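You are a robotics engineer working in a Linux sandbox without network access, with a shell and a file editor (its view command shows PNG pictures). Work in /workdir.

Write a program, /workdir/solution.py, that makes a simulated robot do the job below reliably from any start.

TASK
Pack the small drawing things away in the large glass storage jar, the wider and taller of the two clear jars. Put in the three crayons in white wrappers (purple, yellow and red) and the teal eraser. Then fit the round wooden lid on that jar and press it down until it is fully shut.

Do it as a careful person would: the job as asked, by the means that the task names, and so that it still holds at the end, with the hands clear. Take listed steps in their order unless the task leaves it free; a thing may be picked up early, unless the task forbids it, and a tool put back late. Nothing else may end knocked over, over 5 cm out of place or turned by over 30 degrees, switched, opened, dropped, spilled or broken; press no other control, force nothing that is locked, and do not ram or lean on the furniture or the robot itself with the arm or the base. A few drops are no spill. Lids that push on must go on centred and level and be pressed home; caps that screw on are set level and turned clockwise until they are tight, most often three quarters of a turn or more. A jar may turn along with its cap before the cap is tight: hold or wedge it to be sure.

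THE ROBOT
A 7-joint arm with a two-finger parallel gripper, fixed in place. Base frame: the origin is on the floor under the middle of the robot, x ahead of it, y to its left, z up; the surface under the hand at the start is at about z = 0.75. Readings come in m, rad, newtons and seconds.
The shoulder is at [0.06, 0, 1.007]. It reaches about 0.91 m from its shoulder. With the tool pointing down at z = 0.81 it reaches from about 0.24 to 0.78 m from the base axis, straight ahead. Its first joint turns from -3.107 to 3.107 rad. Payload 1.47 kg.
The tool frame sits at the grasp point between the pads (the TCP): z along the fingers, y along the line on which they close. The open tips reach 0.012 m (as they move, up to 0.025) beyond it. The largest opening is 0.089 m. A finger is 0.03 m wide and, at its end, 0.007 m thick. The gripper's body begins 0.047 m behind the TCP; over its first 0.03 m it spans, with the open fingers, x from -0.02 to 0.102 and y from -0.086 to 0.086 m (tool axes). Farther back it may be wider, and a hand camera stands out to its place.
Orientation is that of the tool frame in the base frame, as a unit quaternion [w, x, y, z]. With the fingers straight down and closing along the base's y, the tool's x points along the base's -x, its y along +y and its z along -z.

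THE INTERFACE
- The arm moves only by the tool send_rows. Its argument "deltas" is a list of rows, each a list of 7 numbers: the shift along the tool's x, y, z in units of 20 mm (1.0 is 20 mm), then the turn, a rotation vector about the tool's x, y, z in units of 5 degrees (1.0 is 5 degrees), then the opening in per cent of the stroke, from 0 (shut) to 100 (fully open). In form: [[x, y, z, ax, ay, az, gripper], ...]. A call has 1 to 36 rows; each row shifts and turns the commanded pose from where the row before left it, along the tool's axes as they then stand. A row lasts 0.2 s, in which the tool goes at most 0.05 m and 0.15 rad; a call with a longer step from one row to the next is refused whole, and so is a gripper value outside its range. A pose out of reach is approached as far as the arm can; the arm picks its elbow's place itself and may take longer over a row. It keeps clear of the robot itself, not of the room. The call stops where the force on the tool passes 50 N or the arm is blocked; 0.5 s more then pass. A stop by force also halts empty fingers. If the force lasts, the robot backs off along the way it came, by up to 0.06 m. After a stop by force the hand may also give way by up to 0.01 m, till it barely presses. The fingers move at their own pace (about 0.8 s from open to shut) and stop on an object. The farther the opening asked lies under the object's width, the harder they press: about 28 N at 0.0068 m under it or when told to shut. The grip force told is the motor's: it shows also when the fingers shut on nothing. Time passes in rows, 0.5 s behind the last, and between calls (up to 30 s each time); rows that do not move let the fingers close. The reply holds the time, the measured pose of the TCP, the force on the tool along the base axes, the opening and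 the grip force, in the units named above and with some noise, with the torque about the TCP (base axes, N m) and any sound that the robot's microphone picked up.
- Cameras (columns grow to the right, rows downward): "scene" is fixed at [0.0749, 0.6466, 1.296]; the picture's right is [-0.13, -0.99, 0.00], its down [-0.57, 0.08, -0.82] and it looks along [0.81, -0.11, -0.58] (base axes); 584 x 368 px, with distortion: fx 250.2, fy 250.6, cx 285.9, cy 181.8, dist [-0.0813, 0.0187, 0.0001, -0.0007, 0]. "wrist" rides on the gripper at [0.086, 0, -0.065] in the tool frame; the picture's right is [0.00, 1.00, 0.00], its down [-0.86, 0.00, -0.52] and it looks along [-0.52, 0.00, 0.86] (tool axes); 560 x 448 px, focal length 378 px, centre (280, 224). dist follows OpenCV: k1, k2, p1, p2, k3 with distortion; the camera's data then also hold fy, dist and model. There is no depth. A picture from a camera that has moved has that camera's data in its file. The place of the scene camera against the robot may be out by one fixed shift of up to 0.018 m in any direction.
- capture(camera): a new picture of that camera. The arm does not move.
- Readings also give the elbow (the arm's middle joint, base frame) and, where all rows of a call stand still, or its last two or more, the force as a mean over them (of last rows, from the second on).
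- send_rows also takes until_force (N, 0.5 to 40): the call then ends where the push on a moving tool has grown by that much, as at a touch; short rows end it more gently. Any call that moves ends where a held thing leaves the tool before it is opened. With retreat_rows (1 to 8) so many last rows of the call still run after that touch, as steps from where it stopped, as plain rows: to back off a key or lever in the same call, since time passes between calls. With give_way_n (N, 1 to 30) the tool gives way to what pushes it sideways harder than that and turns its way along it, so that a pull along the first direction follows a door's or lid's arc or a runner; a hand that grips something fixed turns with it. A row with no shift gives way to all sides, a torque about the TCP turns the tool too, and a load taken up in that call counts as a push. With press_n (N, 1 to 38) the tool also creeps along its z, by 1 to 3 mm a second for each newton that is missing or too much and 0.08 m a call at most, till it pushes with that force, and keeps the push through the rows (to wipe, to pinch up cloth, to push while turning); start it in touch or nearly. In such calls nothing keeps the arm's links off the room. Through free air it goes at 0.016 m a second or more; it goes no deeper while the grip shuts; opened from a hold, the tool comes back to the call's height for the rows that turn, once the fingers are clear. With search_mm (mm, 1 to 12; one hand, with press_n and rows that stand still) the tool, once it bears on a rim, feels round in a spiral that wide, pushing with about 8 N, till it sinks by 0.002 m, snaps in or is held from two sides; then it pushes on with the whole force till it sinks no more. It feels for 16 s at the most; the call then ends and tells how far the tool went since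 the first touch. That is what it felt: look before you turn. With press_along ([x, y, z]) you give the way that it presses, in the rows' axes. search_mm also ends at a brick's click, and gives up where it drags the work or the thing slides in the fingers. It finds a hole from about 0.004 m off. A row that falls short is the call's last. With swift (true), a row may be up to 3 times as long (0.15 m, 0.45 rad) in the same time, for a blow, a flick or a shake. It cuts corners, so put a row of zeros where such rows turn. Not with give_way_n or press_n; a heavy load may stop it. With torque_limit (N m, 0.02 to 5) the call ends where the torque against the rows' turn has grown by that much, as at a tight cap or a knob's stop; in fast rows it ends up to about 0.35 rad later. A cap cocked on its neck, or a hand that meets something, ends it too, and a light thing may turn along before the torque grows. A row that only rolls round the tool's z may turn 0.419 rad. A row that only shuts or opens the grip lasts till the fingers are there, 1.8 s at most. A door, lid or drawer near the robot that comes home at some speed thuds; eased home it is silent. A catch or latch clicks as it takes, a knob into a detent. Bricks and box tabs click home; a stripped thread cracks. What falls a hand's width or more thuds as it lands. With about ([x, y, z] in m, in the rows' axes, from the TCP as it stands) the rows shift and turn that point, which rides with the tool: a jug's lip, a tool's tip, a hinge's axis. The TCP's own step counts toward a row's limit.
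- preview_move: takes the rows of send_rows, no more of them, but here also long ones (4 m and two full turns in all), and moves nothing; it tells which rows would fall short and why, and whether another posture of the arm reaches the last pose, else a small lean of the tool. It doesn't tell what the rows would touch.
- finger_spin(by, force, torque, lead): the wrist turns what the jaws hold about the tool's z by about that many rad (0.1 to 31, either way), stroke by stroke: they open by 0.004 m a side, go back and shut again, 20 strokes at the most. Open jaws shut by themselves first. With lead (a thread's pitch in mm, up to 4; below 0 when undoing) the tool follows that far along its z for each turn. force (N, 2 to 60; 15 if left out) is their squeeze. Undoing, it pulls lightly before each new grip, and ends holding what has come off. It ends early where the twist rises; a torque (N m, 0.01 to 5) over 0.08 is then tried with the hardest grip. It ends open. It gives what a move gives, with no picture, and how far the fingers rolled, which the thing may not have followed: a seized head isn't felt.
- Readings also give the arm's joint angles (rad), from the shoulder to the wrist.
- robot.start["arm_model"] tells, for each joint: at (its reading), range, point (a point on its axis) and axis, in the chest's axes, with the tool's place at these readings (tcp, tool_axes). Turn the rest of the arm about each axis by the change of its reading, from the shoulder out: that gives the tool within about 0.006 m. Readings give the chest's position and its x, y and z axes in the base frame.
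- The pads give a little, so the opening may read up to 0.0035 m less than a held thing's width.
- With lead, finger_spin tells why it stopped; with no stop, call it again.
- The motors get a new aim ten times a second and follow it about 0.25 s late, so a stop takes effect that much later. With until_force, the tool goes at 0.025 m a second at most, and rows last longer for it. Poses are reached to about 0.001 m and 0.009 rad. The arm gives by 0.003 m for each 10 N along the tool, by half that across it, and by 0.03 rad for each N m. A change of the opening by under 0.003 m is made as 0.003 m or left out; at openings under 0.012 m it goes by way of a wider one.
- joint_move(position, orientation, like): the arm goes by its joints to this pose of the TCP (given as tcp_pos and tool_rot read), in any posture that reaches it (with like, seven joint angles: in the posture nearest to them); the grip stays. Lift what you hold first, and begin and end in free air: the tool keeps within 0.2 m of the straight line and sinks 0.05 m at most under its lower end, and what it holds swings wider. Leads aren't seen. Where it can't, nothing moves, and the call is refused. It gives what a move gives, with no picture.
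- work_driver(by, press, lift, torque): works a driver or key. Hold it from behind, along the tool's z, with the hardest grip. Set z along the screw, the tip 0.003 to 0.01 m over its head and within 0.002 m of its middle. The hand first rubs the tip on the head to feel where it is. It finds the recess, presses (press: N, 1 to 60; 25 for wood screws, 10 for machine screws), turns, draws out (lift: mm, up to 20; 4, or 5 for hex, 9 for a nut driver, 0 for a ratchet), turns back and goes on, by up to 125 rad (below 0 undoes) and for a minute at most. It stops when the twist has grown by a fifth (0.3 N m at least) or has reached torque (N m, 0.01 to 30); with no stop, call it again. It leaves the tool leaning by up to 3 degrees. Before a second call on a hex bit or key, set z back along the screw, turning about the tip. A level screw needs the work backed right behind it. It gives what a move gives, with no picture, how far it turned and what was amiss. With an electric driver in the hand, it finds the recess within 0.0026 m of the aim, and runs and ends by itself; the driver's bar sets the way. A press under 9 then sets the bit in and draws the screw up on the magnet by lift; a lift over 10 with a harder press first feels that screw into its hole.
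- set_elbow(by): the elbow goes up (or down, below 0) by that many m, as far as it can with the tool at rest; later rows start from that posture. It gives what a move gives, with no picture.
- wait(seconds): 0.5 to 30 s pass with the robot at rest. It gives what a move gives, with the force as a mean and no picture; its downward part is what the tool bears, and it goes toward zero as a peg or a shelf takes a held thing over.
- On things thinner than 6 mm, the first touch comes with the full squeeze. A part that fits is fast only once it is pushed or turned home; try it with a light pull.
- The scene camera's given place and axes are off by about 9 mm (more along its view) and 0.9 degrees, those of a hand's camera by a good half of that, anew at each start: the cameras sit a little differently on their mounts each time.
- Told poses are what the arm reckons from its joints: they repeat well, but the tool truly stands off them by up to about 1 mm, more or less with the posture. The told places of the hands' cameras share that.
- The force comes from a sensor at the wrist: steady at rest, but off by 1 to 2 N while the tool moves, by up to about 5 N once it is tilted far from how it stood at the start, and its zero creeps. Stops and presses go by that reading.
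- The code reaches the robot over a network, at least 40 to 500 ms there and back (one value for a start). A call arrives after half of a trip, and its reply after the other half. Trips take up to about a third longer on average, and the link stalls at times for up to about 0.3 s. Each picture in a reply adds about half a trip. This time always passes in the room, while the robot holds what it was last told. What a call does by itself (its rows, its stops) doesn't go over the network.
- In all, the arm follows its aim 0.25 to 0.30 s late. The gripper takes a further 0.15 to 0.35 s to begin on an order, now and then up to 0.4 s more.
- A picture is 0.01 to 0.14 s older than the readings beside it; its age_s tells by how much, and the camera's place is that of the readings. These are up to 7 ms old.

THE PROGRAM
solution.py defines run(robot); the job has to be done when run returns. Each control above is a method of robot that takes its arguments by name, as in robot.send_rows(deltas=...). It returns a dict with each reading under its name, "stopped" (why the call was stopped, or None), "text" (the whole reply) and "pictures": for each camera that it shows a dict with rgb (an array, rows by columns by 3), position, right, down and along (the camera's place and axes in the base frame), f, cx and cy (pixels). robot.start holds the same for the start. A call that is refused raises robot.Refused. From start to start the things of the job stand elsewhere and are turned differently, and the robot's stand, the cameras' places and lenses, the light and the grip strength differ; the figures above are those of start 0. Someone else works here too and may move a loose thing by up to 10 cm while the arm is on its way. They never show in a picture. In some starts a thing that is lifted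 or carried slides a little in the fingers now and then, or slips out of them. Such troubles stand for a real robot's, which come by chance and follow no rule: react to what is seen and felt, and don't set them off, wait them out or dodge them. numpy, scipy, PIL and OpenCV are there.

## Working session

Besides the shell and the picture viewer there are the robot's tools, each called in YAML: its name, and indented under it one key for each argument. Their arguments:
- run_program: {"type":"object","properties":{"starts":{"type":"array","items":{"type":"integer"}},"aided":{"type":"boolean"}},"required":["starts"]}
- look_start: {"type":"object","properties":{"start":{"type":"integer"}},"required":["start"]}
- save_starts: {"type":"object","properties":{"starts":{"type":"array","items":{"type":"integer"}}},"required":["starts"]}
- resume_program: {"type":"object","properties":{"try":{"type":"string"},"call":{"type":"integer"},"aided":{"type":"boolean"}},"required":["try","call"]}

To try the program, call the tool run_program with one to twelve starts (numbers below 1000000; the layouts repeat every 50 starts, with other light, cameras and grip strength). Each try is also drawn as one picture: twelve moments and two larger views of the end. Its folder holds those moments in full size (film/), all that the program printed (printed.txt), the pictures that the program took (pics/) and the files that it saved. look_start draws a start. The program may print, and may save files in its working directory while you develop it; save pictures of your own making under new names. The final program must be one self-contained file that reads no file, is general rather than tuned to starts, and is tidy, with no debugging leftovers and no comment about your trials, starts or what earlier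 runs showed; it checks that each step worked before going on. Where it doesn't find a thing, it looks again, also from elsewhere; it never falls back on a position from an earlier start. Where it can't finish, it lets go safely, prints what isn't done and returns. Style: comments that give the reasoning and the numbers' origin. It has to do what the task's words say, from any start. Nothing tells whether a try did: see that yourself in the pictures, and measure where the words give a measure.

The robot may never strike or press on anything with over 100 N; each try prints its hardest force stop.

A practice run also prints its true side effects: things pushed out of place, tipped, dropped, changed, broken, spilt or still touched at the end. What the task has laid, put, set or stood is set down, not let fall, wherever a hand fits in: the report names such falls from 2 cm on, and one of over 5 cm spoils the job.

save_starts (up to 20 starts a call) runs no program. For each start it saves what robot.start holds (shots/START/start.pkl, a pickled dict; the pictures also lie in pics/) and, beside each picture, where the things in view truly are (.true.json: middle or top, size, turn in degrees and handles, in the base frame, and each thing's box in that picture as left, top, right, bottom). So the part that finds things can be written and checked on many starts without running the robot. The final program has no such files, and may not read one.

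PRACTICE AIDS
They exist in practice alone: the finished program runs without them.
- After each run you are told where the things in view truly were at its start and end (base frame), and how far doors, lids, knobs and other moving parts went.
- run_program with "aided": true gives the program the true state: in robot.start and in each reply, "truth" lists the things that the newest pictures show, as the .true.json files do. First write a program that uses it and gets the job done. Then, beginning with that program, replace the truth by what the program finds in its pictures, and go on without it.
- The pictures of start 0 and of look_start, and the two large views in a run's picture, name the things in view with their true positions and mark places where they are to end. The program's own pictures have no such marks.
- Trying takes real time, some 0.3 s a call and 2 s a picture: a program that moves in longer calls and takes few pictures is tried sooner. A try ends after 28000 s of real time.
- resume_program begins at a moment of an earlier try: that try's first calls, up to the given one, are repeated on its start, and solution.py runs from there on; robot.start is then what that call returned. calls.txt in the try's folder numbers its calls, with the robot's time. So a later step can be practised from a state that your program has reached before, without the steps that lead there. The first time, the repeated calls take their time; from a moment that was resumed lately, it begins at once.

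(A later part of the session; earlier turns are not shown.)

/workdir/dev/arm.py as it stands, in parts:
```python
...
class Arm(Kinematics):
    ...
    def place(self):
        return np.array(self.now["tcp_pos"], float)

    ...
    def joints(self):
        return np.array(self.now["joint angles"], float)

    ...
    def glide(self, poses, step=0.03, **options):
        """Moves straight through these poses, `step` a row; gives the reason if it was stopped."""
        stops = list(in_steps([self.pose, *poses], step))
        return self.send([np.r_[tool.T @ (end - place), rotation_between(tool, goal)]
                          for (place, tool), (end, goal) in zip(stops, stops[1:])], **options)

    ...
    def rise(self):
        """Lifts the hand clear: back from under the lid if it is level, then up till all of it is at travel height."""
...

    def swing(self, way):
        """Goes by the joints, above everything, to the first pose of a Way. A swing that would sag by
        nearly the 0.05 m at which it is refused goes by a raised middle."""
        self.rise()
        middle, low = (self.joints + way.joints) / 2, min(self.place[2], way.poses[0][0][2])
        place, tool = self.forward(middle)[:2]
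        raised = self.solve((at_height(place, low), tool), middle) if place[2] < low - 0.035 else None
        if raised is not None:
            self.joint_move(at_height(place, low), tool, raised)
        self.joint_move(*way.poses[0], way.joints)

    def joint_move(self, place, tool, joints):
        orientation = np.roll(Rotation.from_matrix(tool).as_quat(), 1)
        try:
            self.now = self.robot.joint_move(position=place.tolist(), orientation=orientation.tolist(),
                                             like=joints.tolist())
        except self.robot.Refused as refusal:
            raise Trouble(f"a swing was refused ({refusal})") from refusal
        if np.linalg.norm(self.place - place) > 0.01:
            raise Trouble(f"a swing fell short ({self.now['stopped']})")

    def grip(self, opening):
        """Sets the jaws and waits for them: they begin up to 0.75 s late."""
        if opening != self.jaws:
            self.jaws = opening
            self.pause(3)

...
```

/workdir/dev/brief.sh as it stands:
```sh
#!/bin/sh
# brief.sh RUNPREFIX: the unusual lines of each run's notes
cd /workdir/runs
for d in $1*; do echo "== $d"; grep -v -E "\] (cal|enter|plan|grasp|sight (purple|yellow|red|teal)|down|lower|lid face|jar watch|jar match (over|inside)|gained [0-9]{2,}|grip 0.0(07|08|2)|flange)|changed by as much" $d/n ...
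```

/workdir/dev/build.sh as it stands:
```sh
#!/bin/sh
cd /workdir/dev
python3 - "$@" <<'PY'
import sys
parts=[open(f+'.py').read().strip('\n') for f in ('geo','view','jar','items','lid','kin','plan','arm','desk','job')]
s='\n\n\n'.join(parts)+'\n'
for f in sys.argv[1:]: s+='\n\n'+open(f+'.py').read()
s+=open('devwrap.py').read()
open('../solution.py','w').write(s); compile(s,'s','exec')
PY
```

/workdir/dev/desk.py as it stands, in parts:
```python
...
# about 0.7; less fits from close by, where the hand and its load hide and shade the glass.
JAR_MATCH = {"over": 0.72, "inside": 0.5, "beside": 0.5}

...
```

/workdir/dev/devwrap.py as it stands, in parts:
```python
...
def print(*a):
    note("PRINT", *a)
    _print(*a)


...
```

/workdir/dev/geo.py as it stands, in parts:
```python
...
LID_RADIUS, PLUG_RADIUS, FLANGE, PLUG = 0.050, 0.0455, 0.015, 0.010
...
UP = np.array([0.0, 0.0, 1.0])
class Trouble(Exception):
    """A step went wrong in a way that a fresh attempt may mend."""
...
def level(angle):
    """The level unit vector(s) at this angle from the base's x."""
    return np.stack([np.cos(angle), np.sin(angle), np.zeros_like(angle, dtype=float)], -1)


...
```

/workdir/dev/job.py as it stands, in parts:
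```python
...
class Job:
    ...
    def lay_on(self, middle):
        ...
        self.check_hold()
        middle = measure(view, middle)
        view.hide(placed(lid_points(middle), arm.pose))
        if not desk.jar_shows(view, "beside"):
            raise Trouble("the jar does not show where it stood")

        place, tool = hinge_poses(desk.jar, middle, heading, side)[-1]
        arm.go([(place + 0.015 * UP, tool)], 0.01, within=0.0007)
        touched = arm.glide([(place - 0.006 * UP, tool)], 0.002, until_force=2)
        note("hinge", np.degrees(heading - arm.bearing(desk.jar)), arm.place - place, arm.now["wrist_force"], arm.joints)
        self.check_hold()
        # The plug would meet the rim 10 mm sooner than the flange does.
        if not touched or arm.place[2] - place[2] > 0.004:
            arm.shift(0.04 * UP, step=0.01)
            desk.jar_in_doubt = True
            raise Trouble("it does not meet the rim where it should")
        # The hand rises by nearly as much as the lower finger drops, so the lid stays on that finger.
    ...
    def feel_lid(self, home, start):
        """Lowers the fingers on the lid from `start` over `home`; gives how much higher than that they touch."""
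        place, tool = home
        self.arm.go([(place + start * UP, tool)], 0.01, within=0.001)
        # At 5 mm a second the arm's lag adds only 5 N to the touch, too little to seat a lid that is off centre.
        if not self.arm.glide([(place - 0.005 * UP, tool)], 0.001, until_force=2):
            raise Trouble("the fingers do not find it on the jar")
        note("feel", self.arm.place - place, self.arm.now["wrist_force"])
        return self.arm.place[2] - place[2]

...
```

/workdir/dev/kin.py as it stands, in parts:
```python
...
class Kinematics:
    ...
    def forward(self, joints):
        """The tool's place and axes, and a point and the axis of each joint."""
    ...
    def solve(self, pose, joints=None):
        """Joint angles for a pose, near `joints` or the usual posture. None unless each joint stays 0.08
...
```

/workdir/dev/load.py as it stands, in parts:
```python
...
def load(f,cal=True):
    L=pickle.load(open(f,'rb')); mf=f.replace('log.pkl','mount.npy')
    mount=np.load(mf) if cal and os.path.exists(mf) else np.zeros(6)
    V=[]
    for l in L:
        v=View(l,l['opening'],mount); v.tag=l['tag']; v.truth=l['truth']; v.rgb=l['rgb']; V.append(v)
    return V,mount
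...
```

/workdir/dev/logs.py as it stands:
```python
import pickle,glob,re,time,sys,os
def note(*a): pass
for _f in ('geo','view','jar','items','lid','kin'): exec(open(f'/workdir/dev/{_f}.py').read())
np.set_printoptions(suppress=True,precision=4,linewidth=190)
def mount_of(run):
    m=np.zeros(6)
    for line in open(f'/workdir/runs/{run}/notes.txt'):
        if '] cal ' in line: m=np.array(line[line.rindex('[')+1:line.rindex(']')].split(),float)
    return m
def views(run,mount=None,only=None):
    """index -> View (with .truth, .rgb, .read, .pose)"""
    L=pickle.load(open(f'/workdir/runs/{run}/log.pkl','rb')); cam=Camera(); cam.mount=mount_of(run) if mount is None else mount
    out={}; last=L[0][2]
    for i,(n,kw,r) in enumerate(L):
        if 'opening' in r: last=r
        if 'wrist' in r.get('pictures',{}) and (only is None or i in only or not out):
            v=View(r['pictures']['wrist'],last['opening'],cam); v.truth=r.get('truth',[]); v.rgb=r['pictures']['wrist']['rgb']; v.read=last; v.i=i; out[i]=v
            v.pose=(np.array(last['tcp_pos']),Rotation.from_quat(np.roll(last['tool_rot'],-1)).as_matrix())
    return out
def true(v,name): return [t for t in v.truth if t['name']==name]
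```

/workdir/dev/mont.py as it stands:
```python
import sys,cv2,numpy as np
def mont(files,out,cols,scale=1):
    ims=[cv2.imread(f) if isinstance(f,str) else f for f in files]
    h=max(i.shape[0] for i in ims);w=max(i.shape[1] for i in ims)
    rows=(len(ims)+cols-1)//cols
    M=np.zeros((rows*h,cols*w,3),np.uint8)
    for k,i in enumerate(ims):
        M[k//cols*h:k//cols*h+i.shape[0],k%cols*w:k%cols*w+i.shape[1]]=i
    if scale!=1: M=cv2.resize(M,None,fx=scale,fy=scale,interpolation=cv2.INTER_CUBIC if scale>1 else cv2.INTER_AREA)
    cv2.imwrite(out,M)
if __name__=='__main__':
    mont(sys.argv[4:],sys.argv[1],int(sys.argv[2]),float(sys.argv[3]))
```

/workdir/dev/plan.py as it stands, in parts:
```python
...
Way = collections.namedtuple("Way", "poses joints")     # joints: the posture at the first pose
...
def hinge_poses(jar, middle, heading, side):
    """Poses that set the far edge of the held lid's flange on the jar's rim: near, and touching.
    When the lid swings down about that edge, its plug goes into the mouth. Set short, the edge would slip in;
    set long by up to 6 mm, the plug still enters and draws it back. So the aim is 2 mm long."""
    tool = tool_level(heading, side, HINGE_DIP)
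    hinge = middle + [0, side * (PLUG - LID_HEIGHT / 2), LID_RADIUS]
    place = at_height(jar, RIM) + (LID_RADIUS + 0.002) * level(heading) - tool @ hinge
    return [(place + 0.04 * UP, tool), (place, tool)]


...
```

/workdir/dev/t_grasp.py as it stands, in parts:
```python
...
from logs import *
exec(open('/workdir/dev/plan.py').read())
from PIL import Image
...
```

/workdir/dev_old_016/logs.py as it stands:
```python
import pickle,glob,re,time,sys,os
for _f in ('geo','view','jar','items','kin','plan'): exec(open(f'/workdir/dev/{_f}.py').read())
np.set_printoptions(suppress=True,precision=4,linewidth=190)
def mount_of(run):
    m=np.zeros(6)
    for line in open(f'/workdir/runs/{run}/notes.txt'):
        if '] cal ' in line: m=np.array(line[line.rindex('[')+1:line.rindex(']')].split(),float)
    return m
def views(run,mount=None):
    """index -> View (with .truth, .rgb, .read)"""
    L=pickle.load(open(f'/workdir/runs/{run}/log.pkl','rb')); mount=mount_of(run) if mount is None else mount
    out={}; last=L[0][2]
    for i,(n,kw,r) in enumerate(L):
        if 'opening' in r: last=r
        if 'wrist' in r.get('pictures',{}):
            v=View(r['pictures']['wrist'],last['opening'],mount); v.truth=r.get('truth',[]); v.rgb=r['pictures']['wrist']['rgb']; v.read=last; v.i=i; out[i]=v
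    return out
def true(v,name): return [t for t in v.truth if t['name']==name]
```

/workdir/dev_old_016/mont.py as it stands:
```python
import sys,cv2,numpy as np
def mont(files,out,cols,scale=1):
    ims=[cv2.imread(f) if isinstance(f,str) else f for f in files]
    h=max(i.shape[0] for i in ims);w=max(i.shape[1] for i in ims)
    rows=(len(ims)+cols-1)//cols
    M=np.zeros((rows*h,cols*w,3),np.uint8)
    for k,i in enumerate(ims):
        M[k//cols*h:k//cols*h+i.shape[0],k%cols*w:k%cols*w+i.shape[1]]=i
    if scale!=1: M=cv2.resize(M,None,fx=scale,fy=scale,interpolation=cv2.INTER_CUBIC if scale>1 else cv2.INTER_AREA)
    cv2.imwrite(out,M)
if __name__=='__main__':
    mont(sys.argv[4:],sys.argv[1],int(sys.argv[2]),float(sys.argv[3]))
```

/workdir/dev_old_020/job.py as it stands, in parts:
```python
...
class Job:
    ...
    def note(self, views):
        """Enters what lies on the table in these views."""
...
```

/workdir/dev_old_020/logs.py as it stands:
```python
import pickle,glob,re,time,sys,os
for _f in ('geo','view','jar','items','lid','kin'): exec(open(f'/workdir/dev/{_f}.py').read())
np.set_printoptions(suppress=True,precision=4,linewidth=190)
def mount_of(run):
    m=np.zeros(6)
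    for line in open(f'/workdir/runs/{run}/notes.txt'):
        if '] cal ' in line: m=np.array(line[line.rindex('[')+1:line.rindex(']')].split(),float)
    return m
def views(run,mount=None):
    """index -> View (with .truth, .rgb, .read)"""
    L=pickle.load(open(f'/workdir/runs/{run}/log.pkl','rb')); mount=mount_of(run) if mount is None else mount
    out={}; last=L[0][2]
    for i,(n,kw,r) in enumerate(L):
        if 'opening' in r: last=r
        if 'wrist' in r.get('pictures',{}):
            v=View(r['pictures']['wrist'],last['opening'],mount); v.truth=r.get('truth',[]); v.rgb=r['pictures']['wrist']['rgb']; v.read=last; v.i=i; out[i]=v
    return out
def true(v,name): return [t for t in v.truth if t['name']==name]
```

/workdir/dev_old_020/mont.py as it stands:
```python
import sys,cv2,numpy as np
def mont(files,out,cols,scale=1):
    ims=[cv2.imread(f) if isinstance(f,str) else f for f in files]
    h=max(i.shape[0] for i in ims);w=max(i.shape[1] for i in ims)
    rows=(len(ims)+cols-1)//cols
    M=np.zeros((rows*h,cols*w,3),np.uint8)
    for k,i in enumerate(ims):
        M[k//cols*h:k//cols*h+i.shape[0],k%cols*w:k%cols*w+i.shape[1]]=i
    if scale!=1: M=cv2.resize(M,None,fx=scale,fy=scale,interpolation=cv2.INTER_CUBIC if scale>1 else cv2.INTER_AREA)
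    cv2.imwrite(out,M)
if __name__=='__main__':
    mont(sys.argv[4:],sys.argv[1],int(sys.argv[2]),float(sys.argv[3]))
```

```bash
cd /workdir; python3 - <<'EOF'
import pickle,numpy as np,glob
np.set_printoptions(suppress=True,precision=4,linewidth=190)
L=pickle.load(open('/workdir/runs/026_start35/log.pkl','rb'))
for i in list(range(287,293))+list(range(337,345)):
    n,kw,r=L[i]
    T={t['name']:t for t in r.get('truth',[])}
    l,j=T.get('lid'),T.get('glass storage jar')
    print(i,n,len(kw.get('deltas',[])),r.get('tcp_pos'),r.get('wrist_force'),r.get('ft_torque'),r.get('opening'),l and (l['centre'],l['tilt'],l['foot_top_z']),j and j['centre'])
EOF
cat dev/t_hinge.py; python3 dev/t_hinge.py $(cd runs; ls -d 025* 026*)
```

```text
287 send_rows 1 [0.6509, 0.3274, 0.9886] [0.7, -0.9, 1.2] [-0.22, 0.09, 0.09] 0.0256 ([0.659, 0.38, 0.973], 15, [0.946, 1.0]) [0.66, 0.375, 0.832]
288 capture 0 None None None None ([0.659, 0.38, 0.973], 15, [0.946, 1.0]) [0.66, 0.375, 0.832]
289 send_rows 3 [0.6534, 0.328, 0.964] [0.4, -1.5, 0.9] [-0.16, 0.08, 0.07] 0.0256 ([0.661, 0.38, 0.948], 14, [0.921, 0.976]) [0.66, 0.375, 0.832]
290 send_rows 11 [0.6535, 0.3278, 0.944] [0.9, -1.7, 2.7] [-0.05, 0.07, 0.11] 0.0256 ([0.662, 0.38, 0.928], 15, [0.901, 0.956]) [0.66, 0.375, 0.832]
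291 send_rows 5 [0.6535, 0.3271, 0.9832] [0.9, -1.4, 0.3] [-0.07, 0.08, 0.13] 0.0256 ([0.662, 0.379, 0.967], 15, [0.94, 0.995]) [0.66, 0.375, 0.832]
292 send_rows 4 [0.6473, 0.2881, 0.9836] [1.0, -0.8, 0.6] [-0.14, 0.09, 0.14] 0.0256 ([0.655, 0.34, 0.968], 15, [0.941, 0.995]) [0.66, 0.375, 0.832]
337 send_rows 1 [0.652, 0.3258, 0.9897] [0.3, -0.8, 0.9] [-0.18, 0.07, 0.04] 0.0256 ([0.66, 0.378, 0.973], 16, [0.944, 1.002]) [0.66, 0.375, 0.832]
338 capture 0 None None None None ([0.66, 0.378, 0.973], 16, [0.944, 1.002]) [0.66, 0.375, 0.832]
339 send_rows 3 [0.6527, 0.3269, 0.9638] [0.9, -0.9, 0.8] [-0.17, 0.09, 0.11] 0.0256 ([0.661, 0.379, 0.946], 17, [0.917, 0.976]) [0.66, 0.375, 0.832]
340 send_rows 11 [0.6527, 0.3271, 0.9467] [0.7, -0.7, 2.1] [-0.11, 0.07, 0.09] 0.0256 ([0.661, 0.38, 0.93], 16, [0.901, 0.959]) [0.66, 0.375, 0.832]
341 send_rows 1 [0.6529, 0.3274, 0.9488] [0.5, -1.2, 1.2] [-0.15, 0.08, 0.07] 0.0304 ([0.661, 0.38, 0.93], 16, [0.901, 0.958]) [0.66, 0.375, 0.832]
342 send_rows 3 [0.6529, 0.3274, 0.9488] [0.3, -1.1, 1.3] [-0.17, 0.07, 0.04] 0.0304 ([0.661, 0.38, 0.93], 16, [0.901, 0.958]) [0.66, 0.375, 0.832]
343 send_rows 19 [0.648, 0.2919, 0.9483] [0.8, -1.1, 1.2] [-0.11, 0.09, 0.11] 0.0304 ([0.66, 0.377, 0.918], 0, [0.906, 0.931]) [0.66, 0.375, 0.832]
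344 send_rows 5 [0.6419, 0.2521, 0.949] [0.8, -0.6, 1.3] [-0.15, 0.09, 0.1] 0.0304 ([0.66, 0.377, 0.918], 0, [0.906, 0.931]) [0.66, 0.375, 0.832]
import sys; sys.path.insert(0,'/workdir/dev')
from logs import *
for run in sys.argv[1:]:
    L=pickle.load(open(f'runs/{run}/log.pkl','rb'))
    for line in open(f'runs/{run}/notes.txt'):
        if '] hinge' in line:
            k=int(line[1:line.index(']')]); print(run)
            tool=Rotation.from_quat(np.roll(L[k-1][2]['tool_rot'],-1)).as_matrix(); h=unit(at_height(tool[:,2],0)); s=np.cross(UP,h)
            for i in range(k-2,k+4):
                r=L[i][2]; T={t['name']:t for t in r['truth']}
                if 'lid' not in T or 'glass storage jar' not in T: continue
                j=np.array(T['glass storage jar']['centre']); l=np.array(T['lid']['centre']); p=np.array(r['tcp_pos'])
                print('  ',i,'tcp %.1f %.1f z %.1f'%(1000*(p-j)@h,1000*(p-j)@s,1000*(p[2]-RIM)),'lid %.1f %.1f z %.0f tilt %d'%(1000*(l-j)@h,1000*(l-j)@s,1000*(l[2]-RIM),T['lid']['tilt']),'op',r['opening'],'injaw',((l-p)@tool*1000).round(1))
025_start1
   163 tcp -47.9 -0.9 z 50.5 lid 4.1 0.2 z 33 tilt 17 op 0.0256 injaw [ 1.1 -0.6 54.9]
   164 tcp -47.1 -1.0 z 33.0 lid 5.1 0.0 z 16 tilt 17 op 0.0256 injaw [ 1.  -0.  54.9]
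   165 tcp -46.2 -0.4 z 35.1 lid 5.1 0.0 z 16 tilt 17 op 0.0304 injaw [ 0.5 -2.3 54.7]
   166 tcp -46.3 -0.4 z 35.1 lid 5.1 0.0 z 16 tilt 17 op 0.0304 injaw [ 0.5 -2.3 54.8]
   167 tcp -82.1 -0.9 z 35.3 lid 2.2 0.6 z 4 tilt 0 op 0.0304 injaw [ 1.5 -3.8 89.8]
   168 tcp -121.6 -1.1 z 34.5 lid 2.2 0.6 z 4 tilt 0 op 0.0304 injaw [  1.7   9.2 127.1]
025_start19
   179 tcp -46.2 -2.5 z 50.8 lid 5.9 -0.9 z 34 tilt 18 op 0.0252 injaw [ 1.5  0.1 54.8]
   180 tcp -46.8 -2.8 z 34.6 lid 5.8 -1.9 z 18 tilt 18 op 0.0252 injaw [ 0.8  0.4 55.1]
   181 tcp -45.5 -2.6 z 35.6 lid 5.8 -1.9 z 17 tilt 17 op 0.0304 injaw [ 0.7 -1.9 54.5]
   182 tcp -45.5 -2.6 z 35.6 lid 5.8 -1.9 z 17 tilt 17 op 0.0304 injaw [ 0.7 -1.9 54.5]
   183 tcp -81.3 -2.7 z 36.4 lid 2.8 -1.5 z 4 tilt 0 op 0.0304 injaw [ 1.3 -4.9 90. ]
   184 tcp -121.6 -3.3 z 36.4 lid 2.8 -1.5 z 4 tilt 0 op 0.0304 injaw [  1.8   7.6 128.3]
025_start2
   151 tcp -44.0 -3.3 z 48.5 lid 5.7 -2.0 z 33 tilt 18 op 0.0256 injaw [ 1.3  0.5 52.1]
   152 tcp -44.3 -3.7 z 37.3 lid 5.7 -2.0 z 21 tilt 18 op 0.0256 injaw [ 1.6 -0.1 52.7]
   153 tcp -43.0 -3.5 z 39.4 lid 5.9 -1.1 z 19 tilt 21 op 0.0304 injaw [ 2.5 -4.4 52.8]
   154 tcp -43.0 -3.5 z 39.4 lid 5.9 -1.1 z 19 tilt 21 op 0.0304 injaw [ 2.5 -4.4 52.8]
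   155 tcp -79.0 -3.3 z 38.8 lid 2.1 0.6 z 4 tilt 0 op 0.0304 injaw [ 3.9 -8.2 87.9]
   156 tcp -119.1 -3.6 z 39.1 lid 2.1 0.6 z 4 tilt 0 op 0.0304 injaw [  4.2   3.8 126.1]
025_start21
   173 tcp -46.3 -0.5 z 49.9 lid 6.0 -0.2 z 34 tilt 17 op 0.0257 injaw [ 0.3  1.  54.6]
   174 tcp -46.7 -0.7 z 32.6 lid 6.0 -0.2 z 16 tilt 17 op 0.0251 injaw [ 0.5  0.5 55.2]
   175 tcp -47.0 -0.9 z 34.7 lid 5.0 -0.2 z 16 tilt 16 op 0.0304 injaw [ 0.7 -1.8 55.2]
   176 tcp -47.0 -0.9 z 34.7 lid 5.0 -0.2 z 16 tilt 16 op 0.0304 injaw [ 0.7 -1.8 55.2]
   177 tcp -83.0 -0.5 z 34.2 lid 3.0 -0.1 z 4 tilt 0 op 0.0304 injaw [ 0.4 -2.2 91.1]
   178 tcp -122.6 -0.3 z 34.4 lid 3.0 -0.1 z 4 tilt 0 op 0.0304 injaw [  0.3   9.8 128.9]
025_start25
   229 tcp -48.2 -0.2 z 50.3 lid 6.0 -0.6 z 33 tilt 19 op 0.0252 injaw [-0.4 -0.  56.9]
   230 tcp -47.9 -0.0 z 33.6 lid 6.0 -0.6 z 17 tilt 18 op 0.0252 injaw [-0.6  0.5 56.4]
   231 tcp -47.9 -0.1 z 35.7 lid 6.0 -0.6 z 16 tilt 17 op 0.0304 injaw [-0.5 -2.4 57.4]
   232 tcp -47.9 -0.1 z 35.7 lid 6.0 -0.6 z 16 tilt 17 op 0.0304 injaw [-0.5 -2.4 57.4]
   233 tcp -83.8 -0.4 z 35.7 lid 3.1 -0.8 z 4 tilt 0 op 0.0304 injaw [-0.4 -3.9 92.4]
   234 tcp -123.8 -0.3 z 35.5 lid 3.1 -0.8 z 4 tilt 0 op 0.0304 injaw [ -0.5   8.5 130.4]
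025_start3
   158 tcp -47.1 -3.4 z 50.0 lid 4.9 -1.2 z 33 tilt 18 op 0.0252 injaw [ 2.3  0.2 54.6]
   159 tcp -47.1 -3.3 z 34.6 lid 4.9 -1.2 z 17 tilt 18 op 0.0252 injaw [ 2.1 -0.4 54.9]
   160 tcp -45.8 -3.4 z 36.7 lid 4.9 -1.2 z 17 tilt 18 op 0.0303 injaw [ 2.3 -2.8 54.3]
   161 tcp -45.8 -3.4 z 36.7 lid 4.9 -1.2 z 17 tilt 18 op 0.0303 injaw [ 2.3 -2.8 54.3]
   162 tcp -81.7 -3.6 z 37.1 lid 1.9 -0.5 z 4 tilt 0 op 0.0303 injaw [ 3.2 -5.1 89.9]
   163 tcp -122.5 -3.8 z 36.8 lid 1.9 -0.5 z 4 tilt 0 op 0.0303 injaw [  3.3   7.9 128.4]
026_start17
   161 tcp -45.5 -1.1 z 49.7 lid 6.0 -0.5 z 33 tilt 18 op 0.0252 injaw [ 0.6 -0.4 54.1]
   162 tcp -45.6 -1.5 z 33.0 lid 6.0 -0.5 z 17 tilt 18 op 0.0252 injaw [ 1.   0.3 54. ]
   163 tcp -43.3 -1.1 z 34.9 lid 6.0 -0.5 z 17 tilt 17 op 0.0305 injaw [ 0.6 -2.2 52.4]
   164 tcp -43.4 -1.2 z 35.0 lid 6.0 -0.5 z 17 tilt 17 op 0.0305 injaw [ 0.7 -2.2 52.5]
   165 tcp -79.9 -1.3 z 35.2 lid 3.0 -0.3 z 4 tilt 0 op 0.0305 injaw [ 1.1 -4.7 88.5]
   166 tcp -119.6 -0.8 z 35.5 lid 3.0 -0.3 z 4 tilt 0 op 0.0305 injaw [  0.5   7.  126.3]
026_start22
   171 tcp -49.1 -3.0 z 49.9 lid 5.2 -1.5 z 33 tilt 18 op 0.0252 injaw [ 1.5  0.7 56.9]
   172 tcp -48.9 -3.2 z 33.3 lid 5.2 -1.5 z 17 tilt 18 op 0.0252 injaw [ 1.6  1.2 56.5]
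   173 tcp -47.7 -3.0 z 35.1 lid 5.2 -1.5 z 17 tilt 18 op 0.0304 injaw [ 1.5 -0.9 55.9]
   174 tcp -47.8 -3.1 z 35.1 lid 5.2 -1.5 z 17 tilt 17 op 0.0304 injaw [ 1.5 -0.8 56. ]
   175 tcp -84.5 -3.3 z 34.8 lid 2.1 -0.8 z 4 tilt 0 op 0.0304 injaw [ 2.5 -2.5 91.8]
   176 tcp -123.9 -2.7 z 35.0 lid 2.1 -0.8 z 4 tilt 0 op 0.0304 injaw [  1.8   9.4 129.4]
026_start23
   158 tcp -51.4 -1.7 z 51.0 lid 4.1 -0.6 z 33 tilt 18 op 0.0252 injaw [ 1.1 -0.5 58.3]
   159 tcp -51.0 -1.7 z 34.1 lid 4.2 -1.6 z 17 tilt 17 op 0.0252 injaw [ 0.1  0.2 57.8]
   160 tcp -49.8 -1.0 z 35.6 lid 4.1 -0.6 z 16 tilt 17 op 0.0304 injaw [ 0.4 -2.6 57.2]
   161 tcp -49.7 -1.1 z 35.6 lid 4.1 -0.6 z 16 tilt 17 op 0.0304 injaw [ 0.5 -2.6 57.2]
   162 tcp -87.5 -1.2 z 36.3 lid 0.0 0.0 z 4 tilt 0 op 0.0304 injaw [ 1.1 -4.6 93.2]
   163 tcp -127.4 -1.0 z 36.1 lid 0.0 0.0 z 4 tilt 0 op 0.0304 injaw [  1.1   7.5 131.1]
026_start31
   146 tcp -48.9 -0.7 z 50.4 lid 5.0 -0.4 z 33 tilt 17 op 0.0253 injaw [ 0.3  0.2 56.6]
   147 tcp -48.2 -0.4 z 33.4 lid 5.0 -0.4 z 16 tilt 17 op 0.0253 injaw [-0.1 -0.  56. ]
   148 tcp -48.4 -0.4 z 35.6 lid 5.0 -0.4 z 16 tilt 17 op 0.0304 injaw [-0.1 -2.1 56.9]
   149 tcp -48.3 -0.4 z 35.5 lid 5.0 -0.4 z 16 tilt 17 op 0.0304 injaw [-0.1 -2.  56.7]
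   150 tcp -84.5 -0.5 z 35.1 lid 2.0 -0.2 z 4 tilt 0 op 0.0304 injaw [ 0.3 -2.7 91.9]
   151 tcp -124.8 -0.8 z 34.9 lid 2.0 -0.2 z 4 tilt 0 op 0.0304 injaw [  0.5  10.  130.1]
026_start32
   227 tcp -46.6 -3.1 z 49.0 lid 4.0 0.1 z 33 tilt 18 op 0.0253 injaw [ 3.3  0.1 53.1]
   228 tcp -46.5 -3.4 z 33.1 lid 4.0 -0.9 z 17 tilt 17 op 0.0253 injaw [ 2.6 -0.  53. ]
   229 tcp -46.2 -2.7 z 34.8 lid 4.0 -0.9 z 17 tilt 17 op 0.0304 injaw [ 1.9 -1.7 53.3]
   230 tcp -46.2 -2.7 z 34.8 lid 4.0 -0.9 z 17 tilt 17 op 0.0304 injaw [ 1.9 -1.7 53.3]
   231 tcp -82.8 -3.2 z 34.9 lid 3.0 0.1 z 4 tilt 0 op 0.0304 injaw [ 3.3 -3.4 91.2]
   232 tcp -122.6 -3.2 z 35.0 lid 3.0 0.1 z 4 tilt 0 op 0.0304 injaw [  3.2   8.6 129. ]
026_start35
   289 tcp -47.5 -0.1 z 50.0 lid 5.1 -0.3 z 34 tilt 14 op 0.0256 injaw [-0.2  1.1 54.9]
   290 tcp -47.6 -0.2 z 30.0 lid 5.2 -1.3 z 14 tilt 15 op 0.0256 injaw [-1.   1.2 55.2]
   291 tcp -48.3 -0.3 z 69.2 lid 4.2 -1.4 z 53 tilt 15 op 0.0256 injaw [-1.1  0.9 55. ]
   292 tcp -87.8 0.3 z 69.6 lid -35.4 0.0 z 54 tilt 15 op 0.0256 injaw [-0.3  1.4 54.7]
   293 tcp -87.9 -0.5 z 202.2 lid -35.2 -1.0 z 187 tilt 15 op 0.0256 injaw [-0.5  1.9 54.8]
   294 tcp -307.4 -8.3 z 216.6 lid -259.0 -32.9 z 218 tilt 3 op 0.0256 injaw [-24.6  16.4  45.6]
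026_start35
   339 tcp -48.6 0.6 z 49.8 lid 4.1 -0.4 z 32 tilt 17 op 0.0256 injaw [-1.1 -0.9 55.7]
   340 tcp -48.4 0.7 z 32.7 lid 5.1 -0.3 z 16 tilt 16 op 0.0256 injaw [-1.   0.4 56.1]
   341 tcp -48.1 0.5 z 34.8 lid 5.1 -0.3 z 16 tilt 16 op 0.0304 injaw [-0.8 -1.7 56.4]
   342 tcp -48.1 0.5 z 34.8 lid 5.1 -0.3 z 16 tilt 16 op 0.0304 injaw [-0.8 -1.7 56.4]
   343 tcp -84.0 0.5 z 34.3 lid 2.0 0.3 z 4 tilt 0 op 0.0304 injaw [-0.2 -2.6 91.1]
   344 tcp -124.2 1.1 z 35.0 lid 2.0 0.3 z 4 tilt 0 op 0.0304 injaw [ -0.8   9.  129.6]
026_start39
   221 tcp -53.3 -0.0 z 52.3 lid 4.0 1.1 z 33 tilt 18 op 0.0255 injaw [ 1.2 -0.8 60.4]
   222 tcp -53.3 -0.3 z 36.1 lid 4.0 0.1 z 17 tilt 18 op 0.0255 injaw [ 0.5 -0.6 60.4]
   223 tcp -52.5 -0.3 z 38.4 lid 4.0 1.1 z 17 tilt 17 op 0.0303 injaw [ 1.4 -3.1 60.3]
   224 tcp -52.5 -0.3 z 38.3 lid 4.0 1.1 z 17 tilt 17 op 0.0303 injaw [ 1.4 -3.  60.3]
   225 tcp -88.6 -0.4 z 38.0 lid 3.0 0.1 z 3 tilt 0 op 0.0303 injaw [ 0.5 -5.3 97.9]
   226 tcp -129.0 -0.7 z 37.7 lid 3.0 0.1 z 3 tilt 0 op 0.0303 injaw [  0.8   7.4 136.3]
026_start65
   145 tcp -51.3 1.1 z 50.7 lid 6.1 -0.2 z 32 tilt 19 op 0.0256 injaw [-1.3 -0.3 60.4]
   146 tcp -51.1 0.8 z 36.0 lid 6.1 -0.2 z 18 tilt 18 op 0.0252 injaw [-0.9  0.3 59.9]
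   147 tcp -51.0 0.9 z 37.9 lid 6.1 -0.2 z 17 tilt 19 op 0.0296 injaw [-1.  -2.5 60.7]
   148 tcp -51.0 0.8 z 37.9 lid 6.1 -0.2 z 17 tilt 19 op 0.0296 injaw [-0.9 -2.5 60.7]
   149 tcp -86.8 0.4 z 38.4 lid 2.0 -0.4 z 4 tilt 0 op 0.0296 injaw [-0.8 -5.7 95. ]
   150 tcp -126.3 1.7 z 38.3 lid 2.0 -0.4 z 4 tilt 0 op 0.0296 injaw [ -2.    6.4 132.6]
```

```bash
cd /workdir; grep -h "gained" runs/02[56]*/notes.txt | awk '{printf "%s ", $3} NR%4==0{printf "| "}'; echo; grep -E "gained|PRINT|jar match" runs/026_start22/notes.txt; dev/brief.sh 026_start32 | head -12; cat dev/t_v.py
```

```text
76.0 389.0 192.0 587.0 | 210.0 640.0 209.0 2369.0 | 200.0 536.0 218.0 2045.0 | 183.0 697.0 189.0 888.0 | 266.0 501.0 328.0 1667.0 | 205.0 152.0 302.0 665.0 | 268.0 370.0 398.0 1999.0 | 490.0 125.0 14.0 244.0 | 97.0 156.0 292.0 2499.0 | 253.0 389.0 704.0 711.0 | 197.0 415.0 2461.0 477.0 | 90.0 382.0 484.0 364.0 | 228.0 519.0 380.0 1270.0 | 138.0 379.0 584.0 2218.0 | 
[35] jar match over 0.740 2.342
[38] jar match inside 0.655 2.498
[41] gained 490.0
[59] jar match over 0.721 2.285
[62] jar match inside 0.654 2.555
[65] gained 125.0
[85] jar match over 0.940 3.200
[88] jar match inside 0.888 3.200
[91] gained 14.0
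[110] jar match over 0.727 2.384
[113] jar match inside 0.581 2.622
[116] gained 244.0
[139] PRINT teal eraser: not seen to land, but nowhere on the table, so it is taken to be in the jar
[171] jar match beside 0.646 1.123
[201] PRINT done: all four things are in the jar, and it is shut
== 026_start32
[19] jar [0.4173 0.19   0.75  ] [0.4171 0.1909 0.75  ] 0.658 7.742
[92]    stopped: stopped in row 4: the held thing left the tool; the commanded pose is now the measured one
[92] PRINT yellow crayon: it slipped out of the fingers; trying again
[115]    stopped: stopped in row 7: the held thing left the tool; the commanded pose is now the measured one
[115]     heard: thud
stopped in row 7: the held thing left the tool; 
[115] PRINT teal eraser: it slipped out of the fingers; trying again
[138]    stopped: stopped in row 5: the held thing left the tool; the commanded pose is now the measured one
[138] PRINT teal eraser: it slipped out of the fingers; trying again
[200] sight lid [0.5743 0.1195 0.775 ] 1.000 (np.float64(0.10583582839345988), np.float64(45.151953135117395))
[200] push [0.5743 0.1195 0.775 ] [ 0.0033 -0.1243  0.    ] (0, 0.05, 0) [ 0.3477  0.2375  0.0001  1.4489  0.      1.4551 -1.2495]
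exec(open('/workdir/dev/logs.py').read())
exec(open('/workdir/dev/mont.py').read().split("if __name__")[0])
Vs=views(sys.argv[1]); print(list(Vs))
ims=[]
for i in map(int,sys.argv[4:]):
    im=Vs[i].rgb[...,::-1].copy(); cv2.putText(im,str(i),(4,22),0,0.8,(0,255,255),2); ims.append(im)
if ims: mont(ims,'v/a.png',int(sys.argv[2]),float(sys.argv[3]))
```

```bash
cd /workdir; python3 dev/t_v.py 026_start22 3 1.0 87 90 34 109 112 115 >/dev/null
```

```text
(no output)
```

View /workdir/v/a.png

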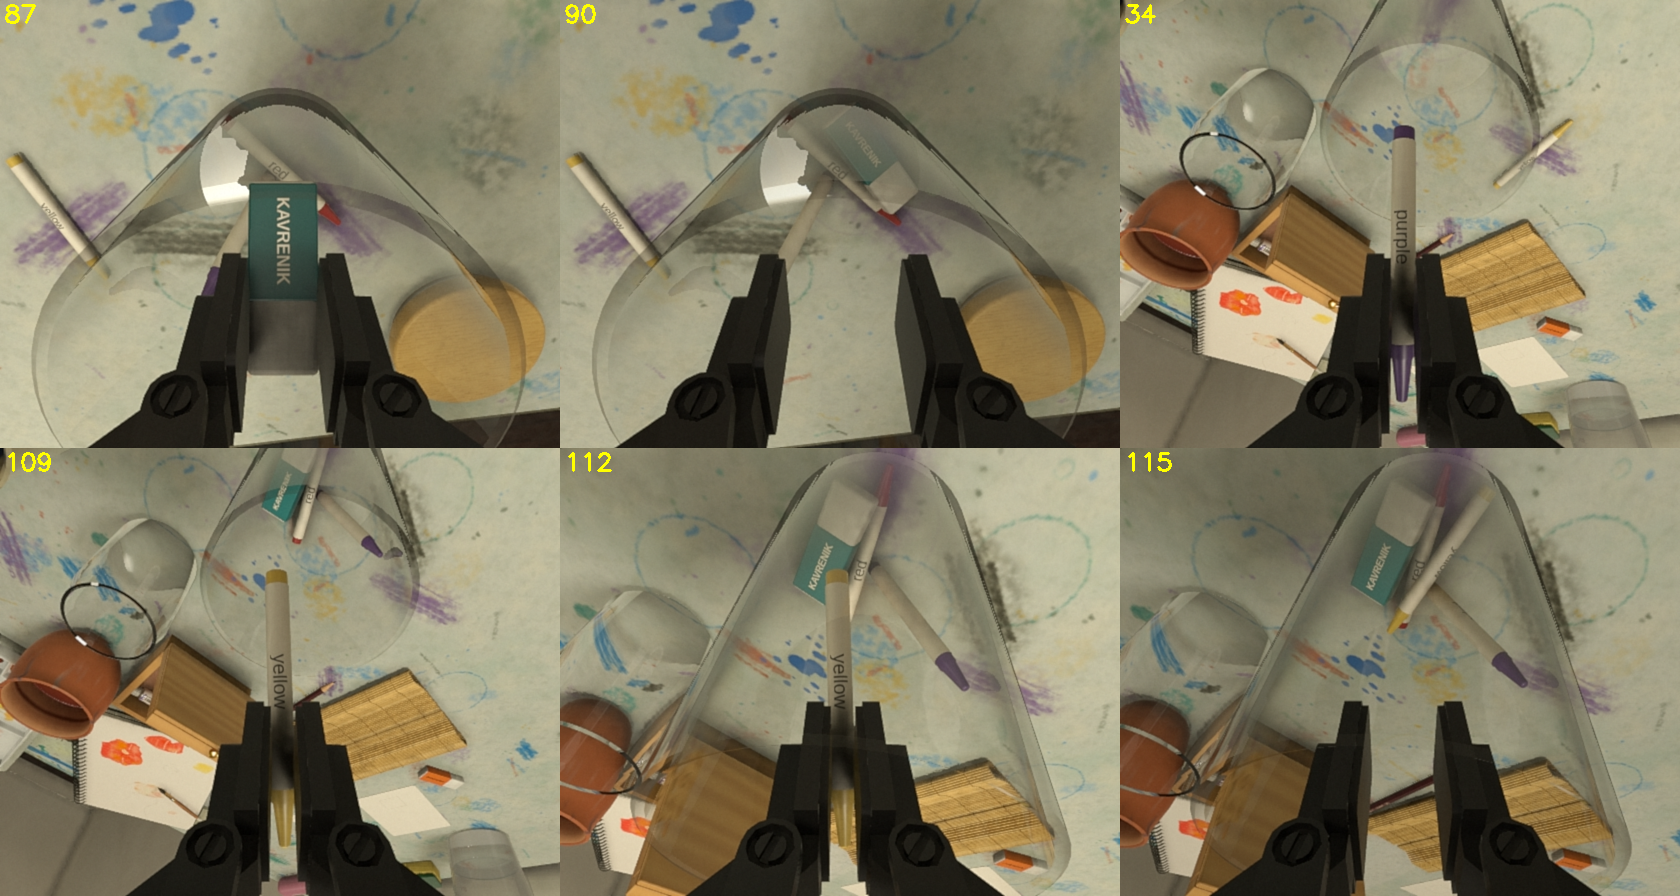

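```bash
cd /workdir; python3 - <<'PY'
def sub(f, a, b):
    s=open(f).read(); assert s.count(a)==1, (f,a); open(f,'w').write(s.replace(a,b))
s=open('dev/arm.py').read()
a=s.index('    def swing(self, way):'); b=s.index('    def grip(self')
s=s[:a]+'''    def swing(self, way):
        """Goes by the joints, above everything, to the first pose of a Way."""
        self.rise()
        self.joint_move(*way.poses[0], way.joints)

    def joint_move(self, place, tool, joints, halvings=3):
        """A swing that is refused, as one that sags by 0.05 m is, is made in halves, by a middle that is not low."""
        orientation = np.roll(Rotation.from_matrix(tool).as_quat(), 1)
        try:
            self.now = self.robot.joint_move(position=place.tolist(), orientation=orientation.tolist(),
                                             like=joints.tolist())
        except self.robot.Refused as refusal:
            note("refused", halvings, self.joints, joints)
            posture = (self.joints + joints) / 2
            middle, axes = self.forward(posture)[:2]
            middle[2] = max(middle[2], min(self.place[2], place[2]))
            posture = self.solve((middle, axes), posture)
            if posture is None or not halvings:
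                raise Trouble(f"a swing was refused ({refusal})") from refusal
            self.joint_move(middle, axes, posture, halvings - 1)
            self.joint_move(place, tool, joints, halvings - 1)
        if np.linalg.norm(self.place - place) > 0.01:
            raise Trouble(f"a swing fell short ({self.now['stopped']})")

'''+s[b:]
open('dev/arm.py','w').write(s)
sub('dev/desk.py','"beside": 0.5}','"beside": 0.4}')
sub('dev/job.py','touched = arm.glide([(place - 0.006 * UP, tool)], 0.002, until_force=2)','touched = arm.glide([(place - 0.009 * UP, tool)], 0.002, until_force=2)     # it may sit askew in the jaws')
sub('dev/plan.py','''set long by up to 6 mm, the plug still enters and draws it back. So the aim is 2 mm long."""''','''set long by up to 4 mm, the plug still enters and draws it back. So the aim is 1.5 mm long."""''')
sub('dev/plan.py','(LID_RADIUS + 0.002) * level(heading)','(LID_RADIUS + 0.0015) * level(heading)')
sub('dev/job.py','''        # At 5 mm a second the arm's lag adds only 5 N to the touch, too little to seat a lid that is off centre.
        if not self.arm.glide([(place - 0.005 * UP, tool)], 0.001, until_force=2):
''','''        # At 2 mm a second the arm's lag adds only 2 N to the touch, too little to seat a lid that is off centre.
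        if not any(self.arm.glide([(place + height * UP, tool)], step, until_force=2)
                   for height, step in ((0.005, 0.001), (-0.005, 0.0004))):
''')
PY
dev/build.sh
```

```text
(no output)
```

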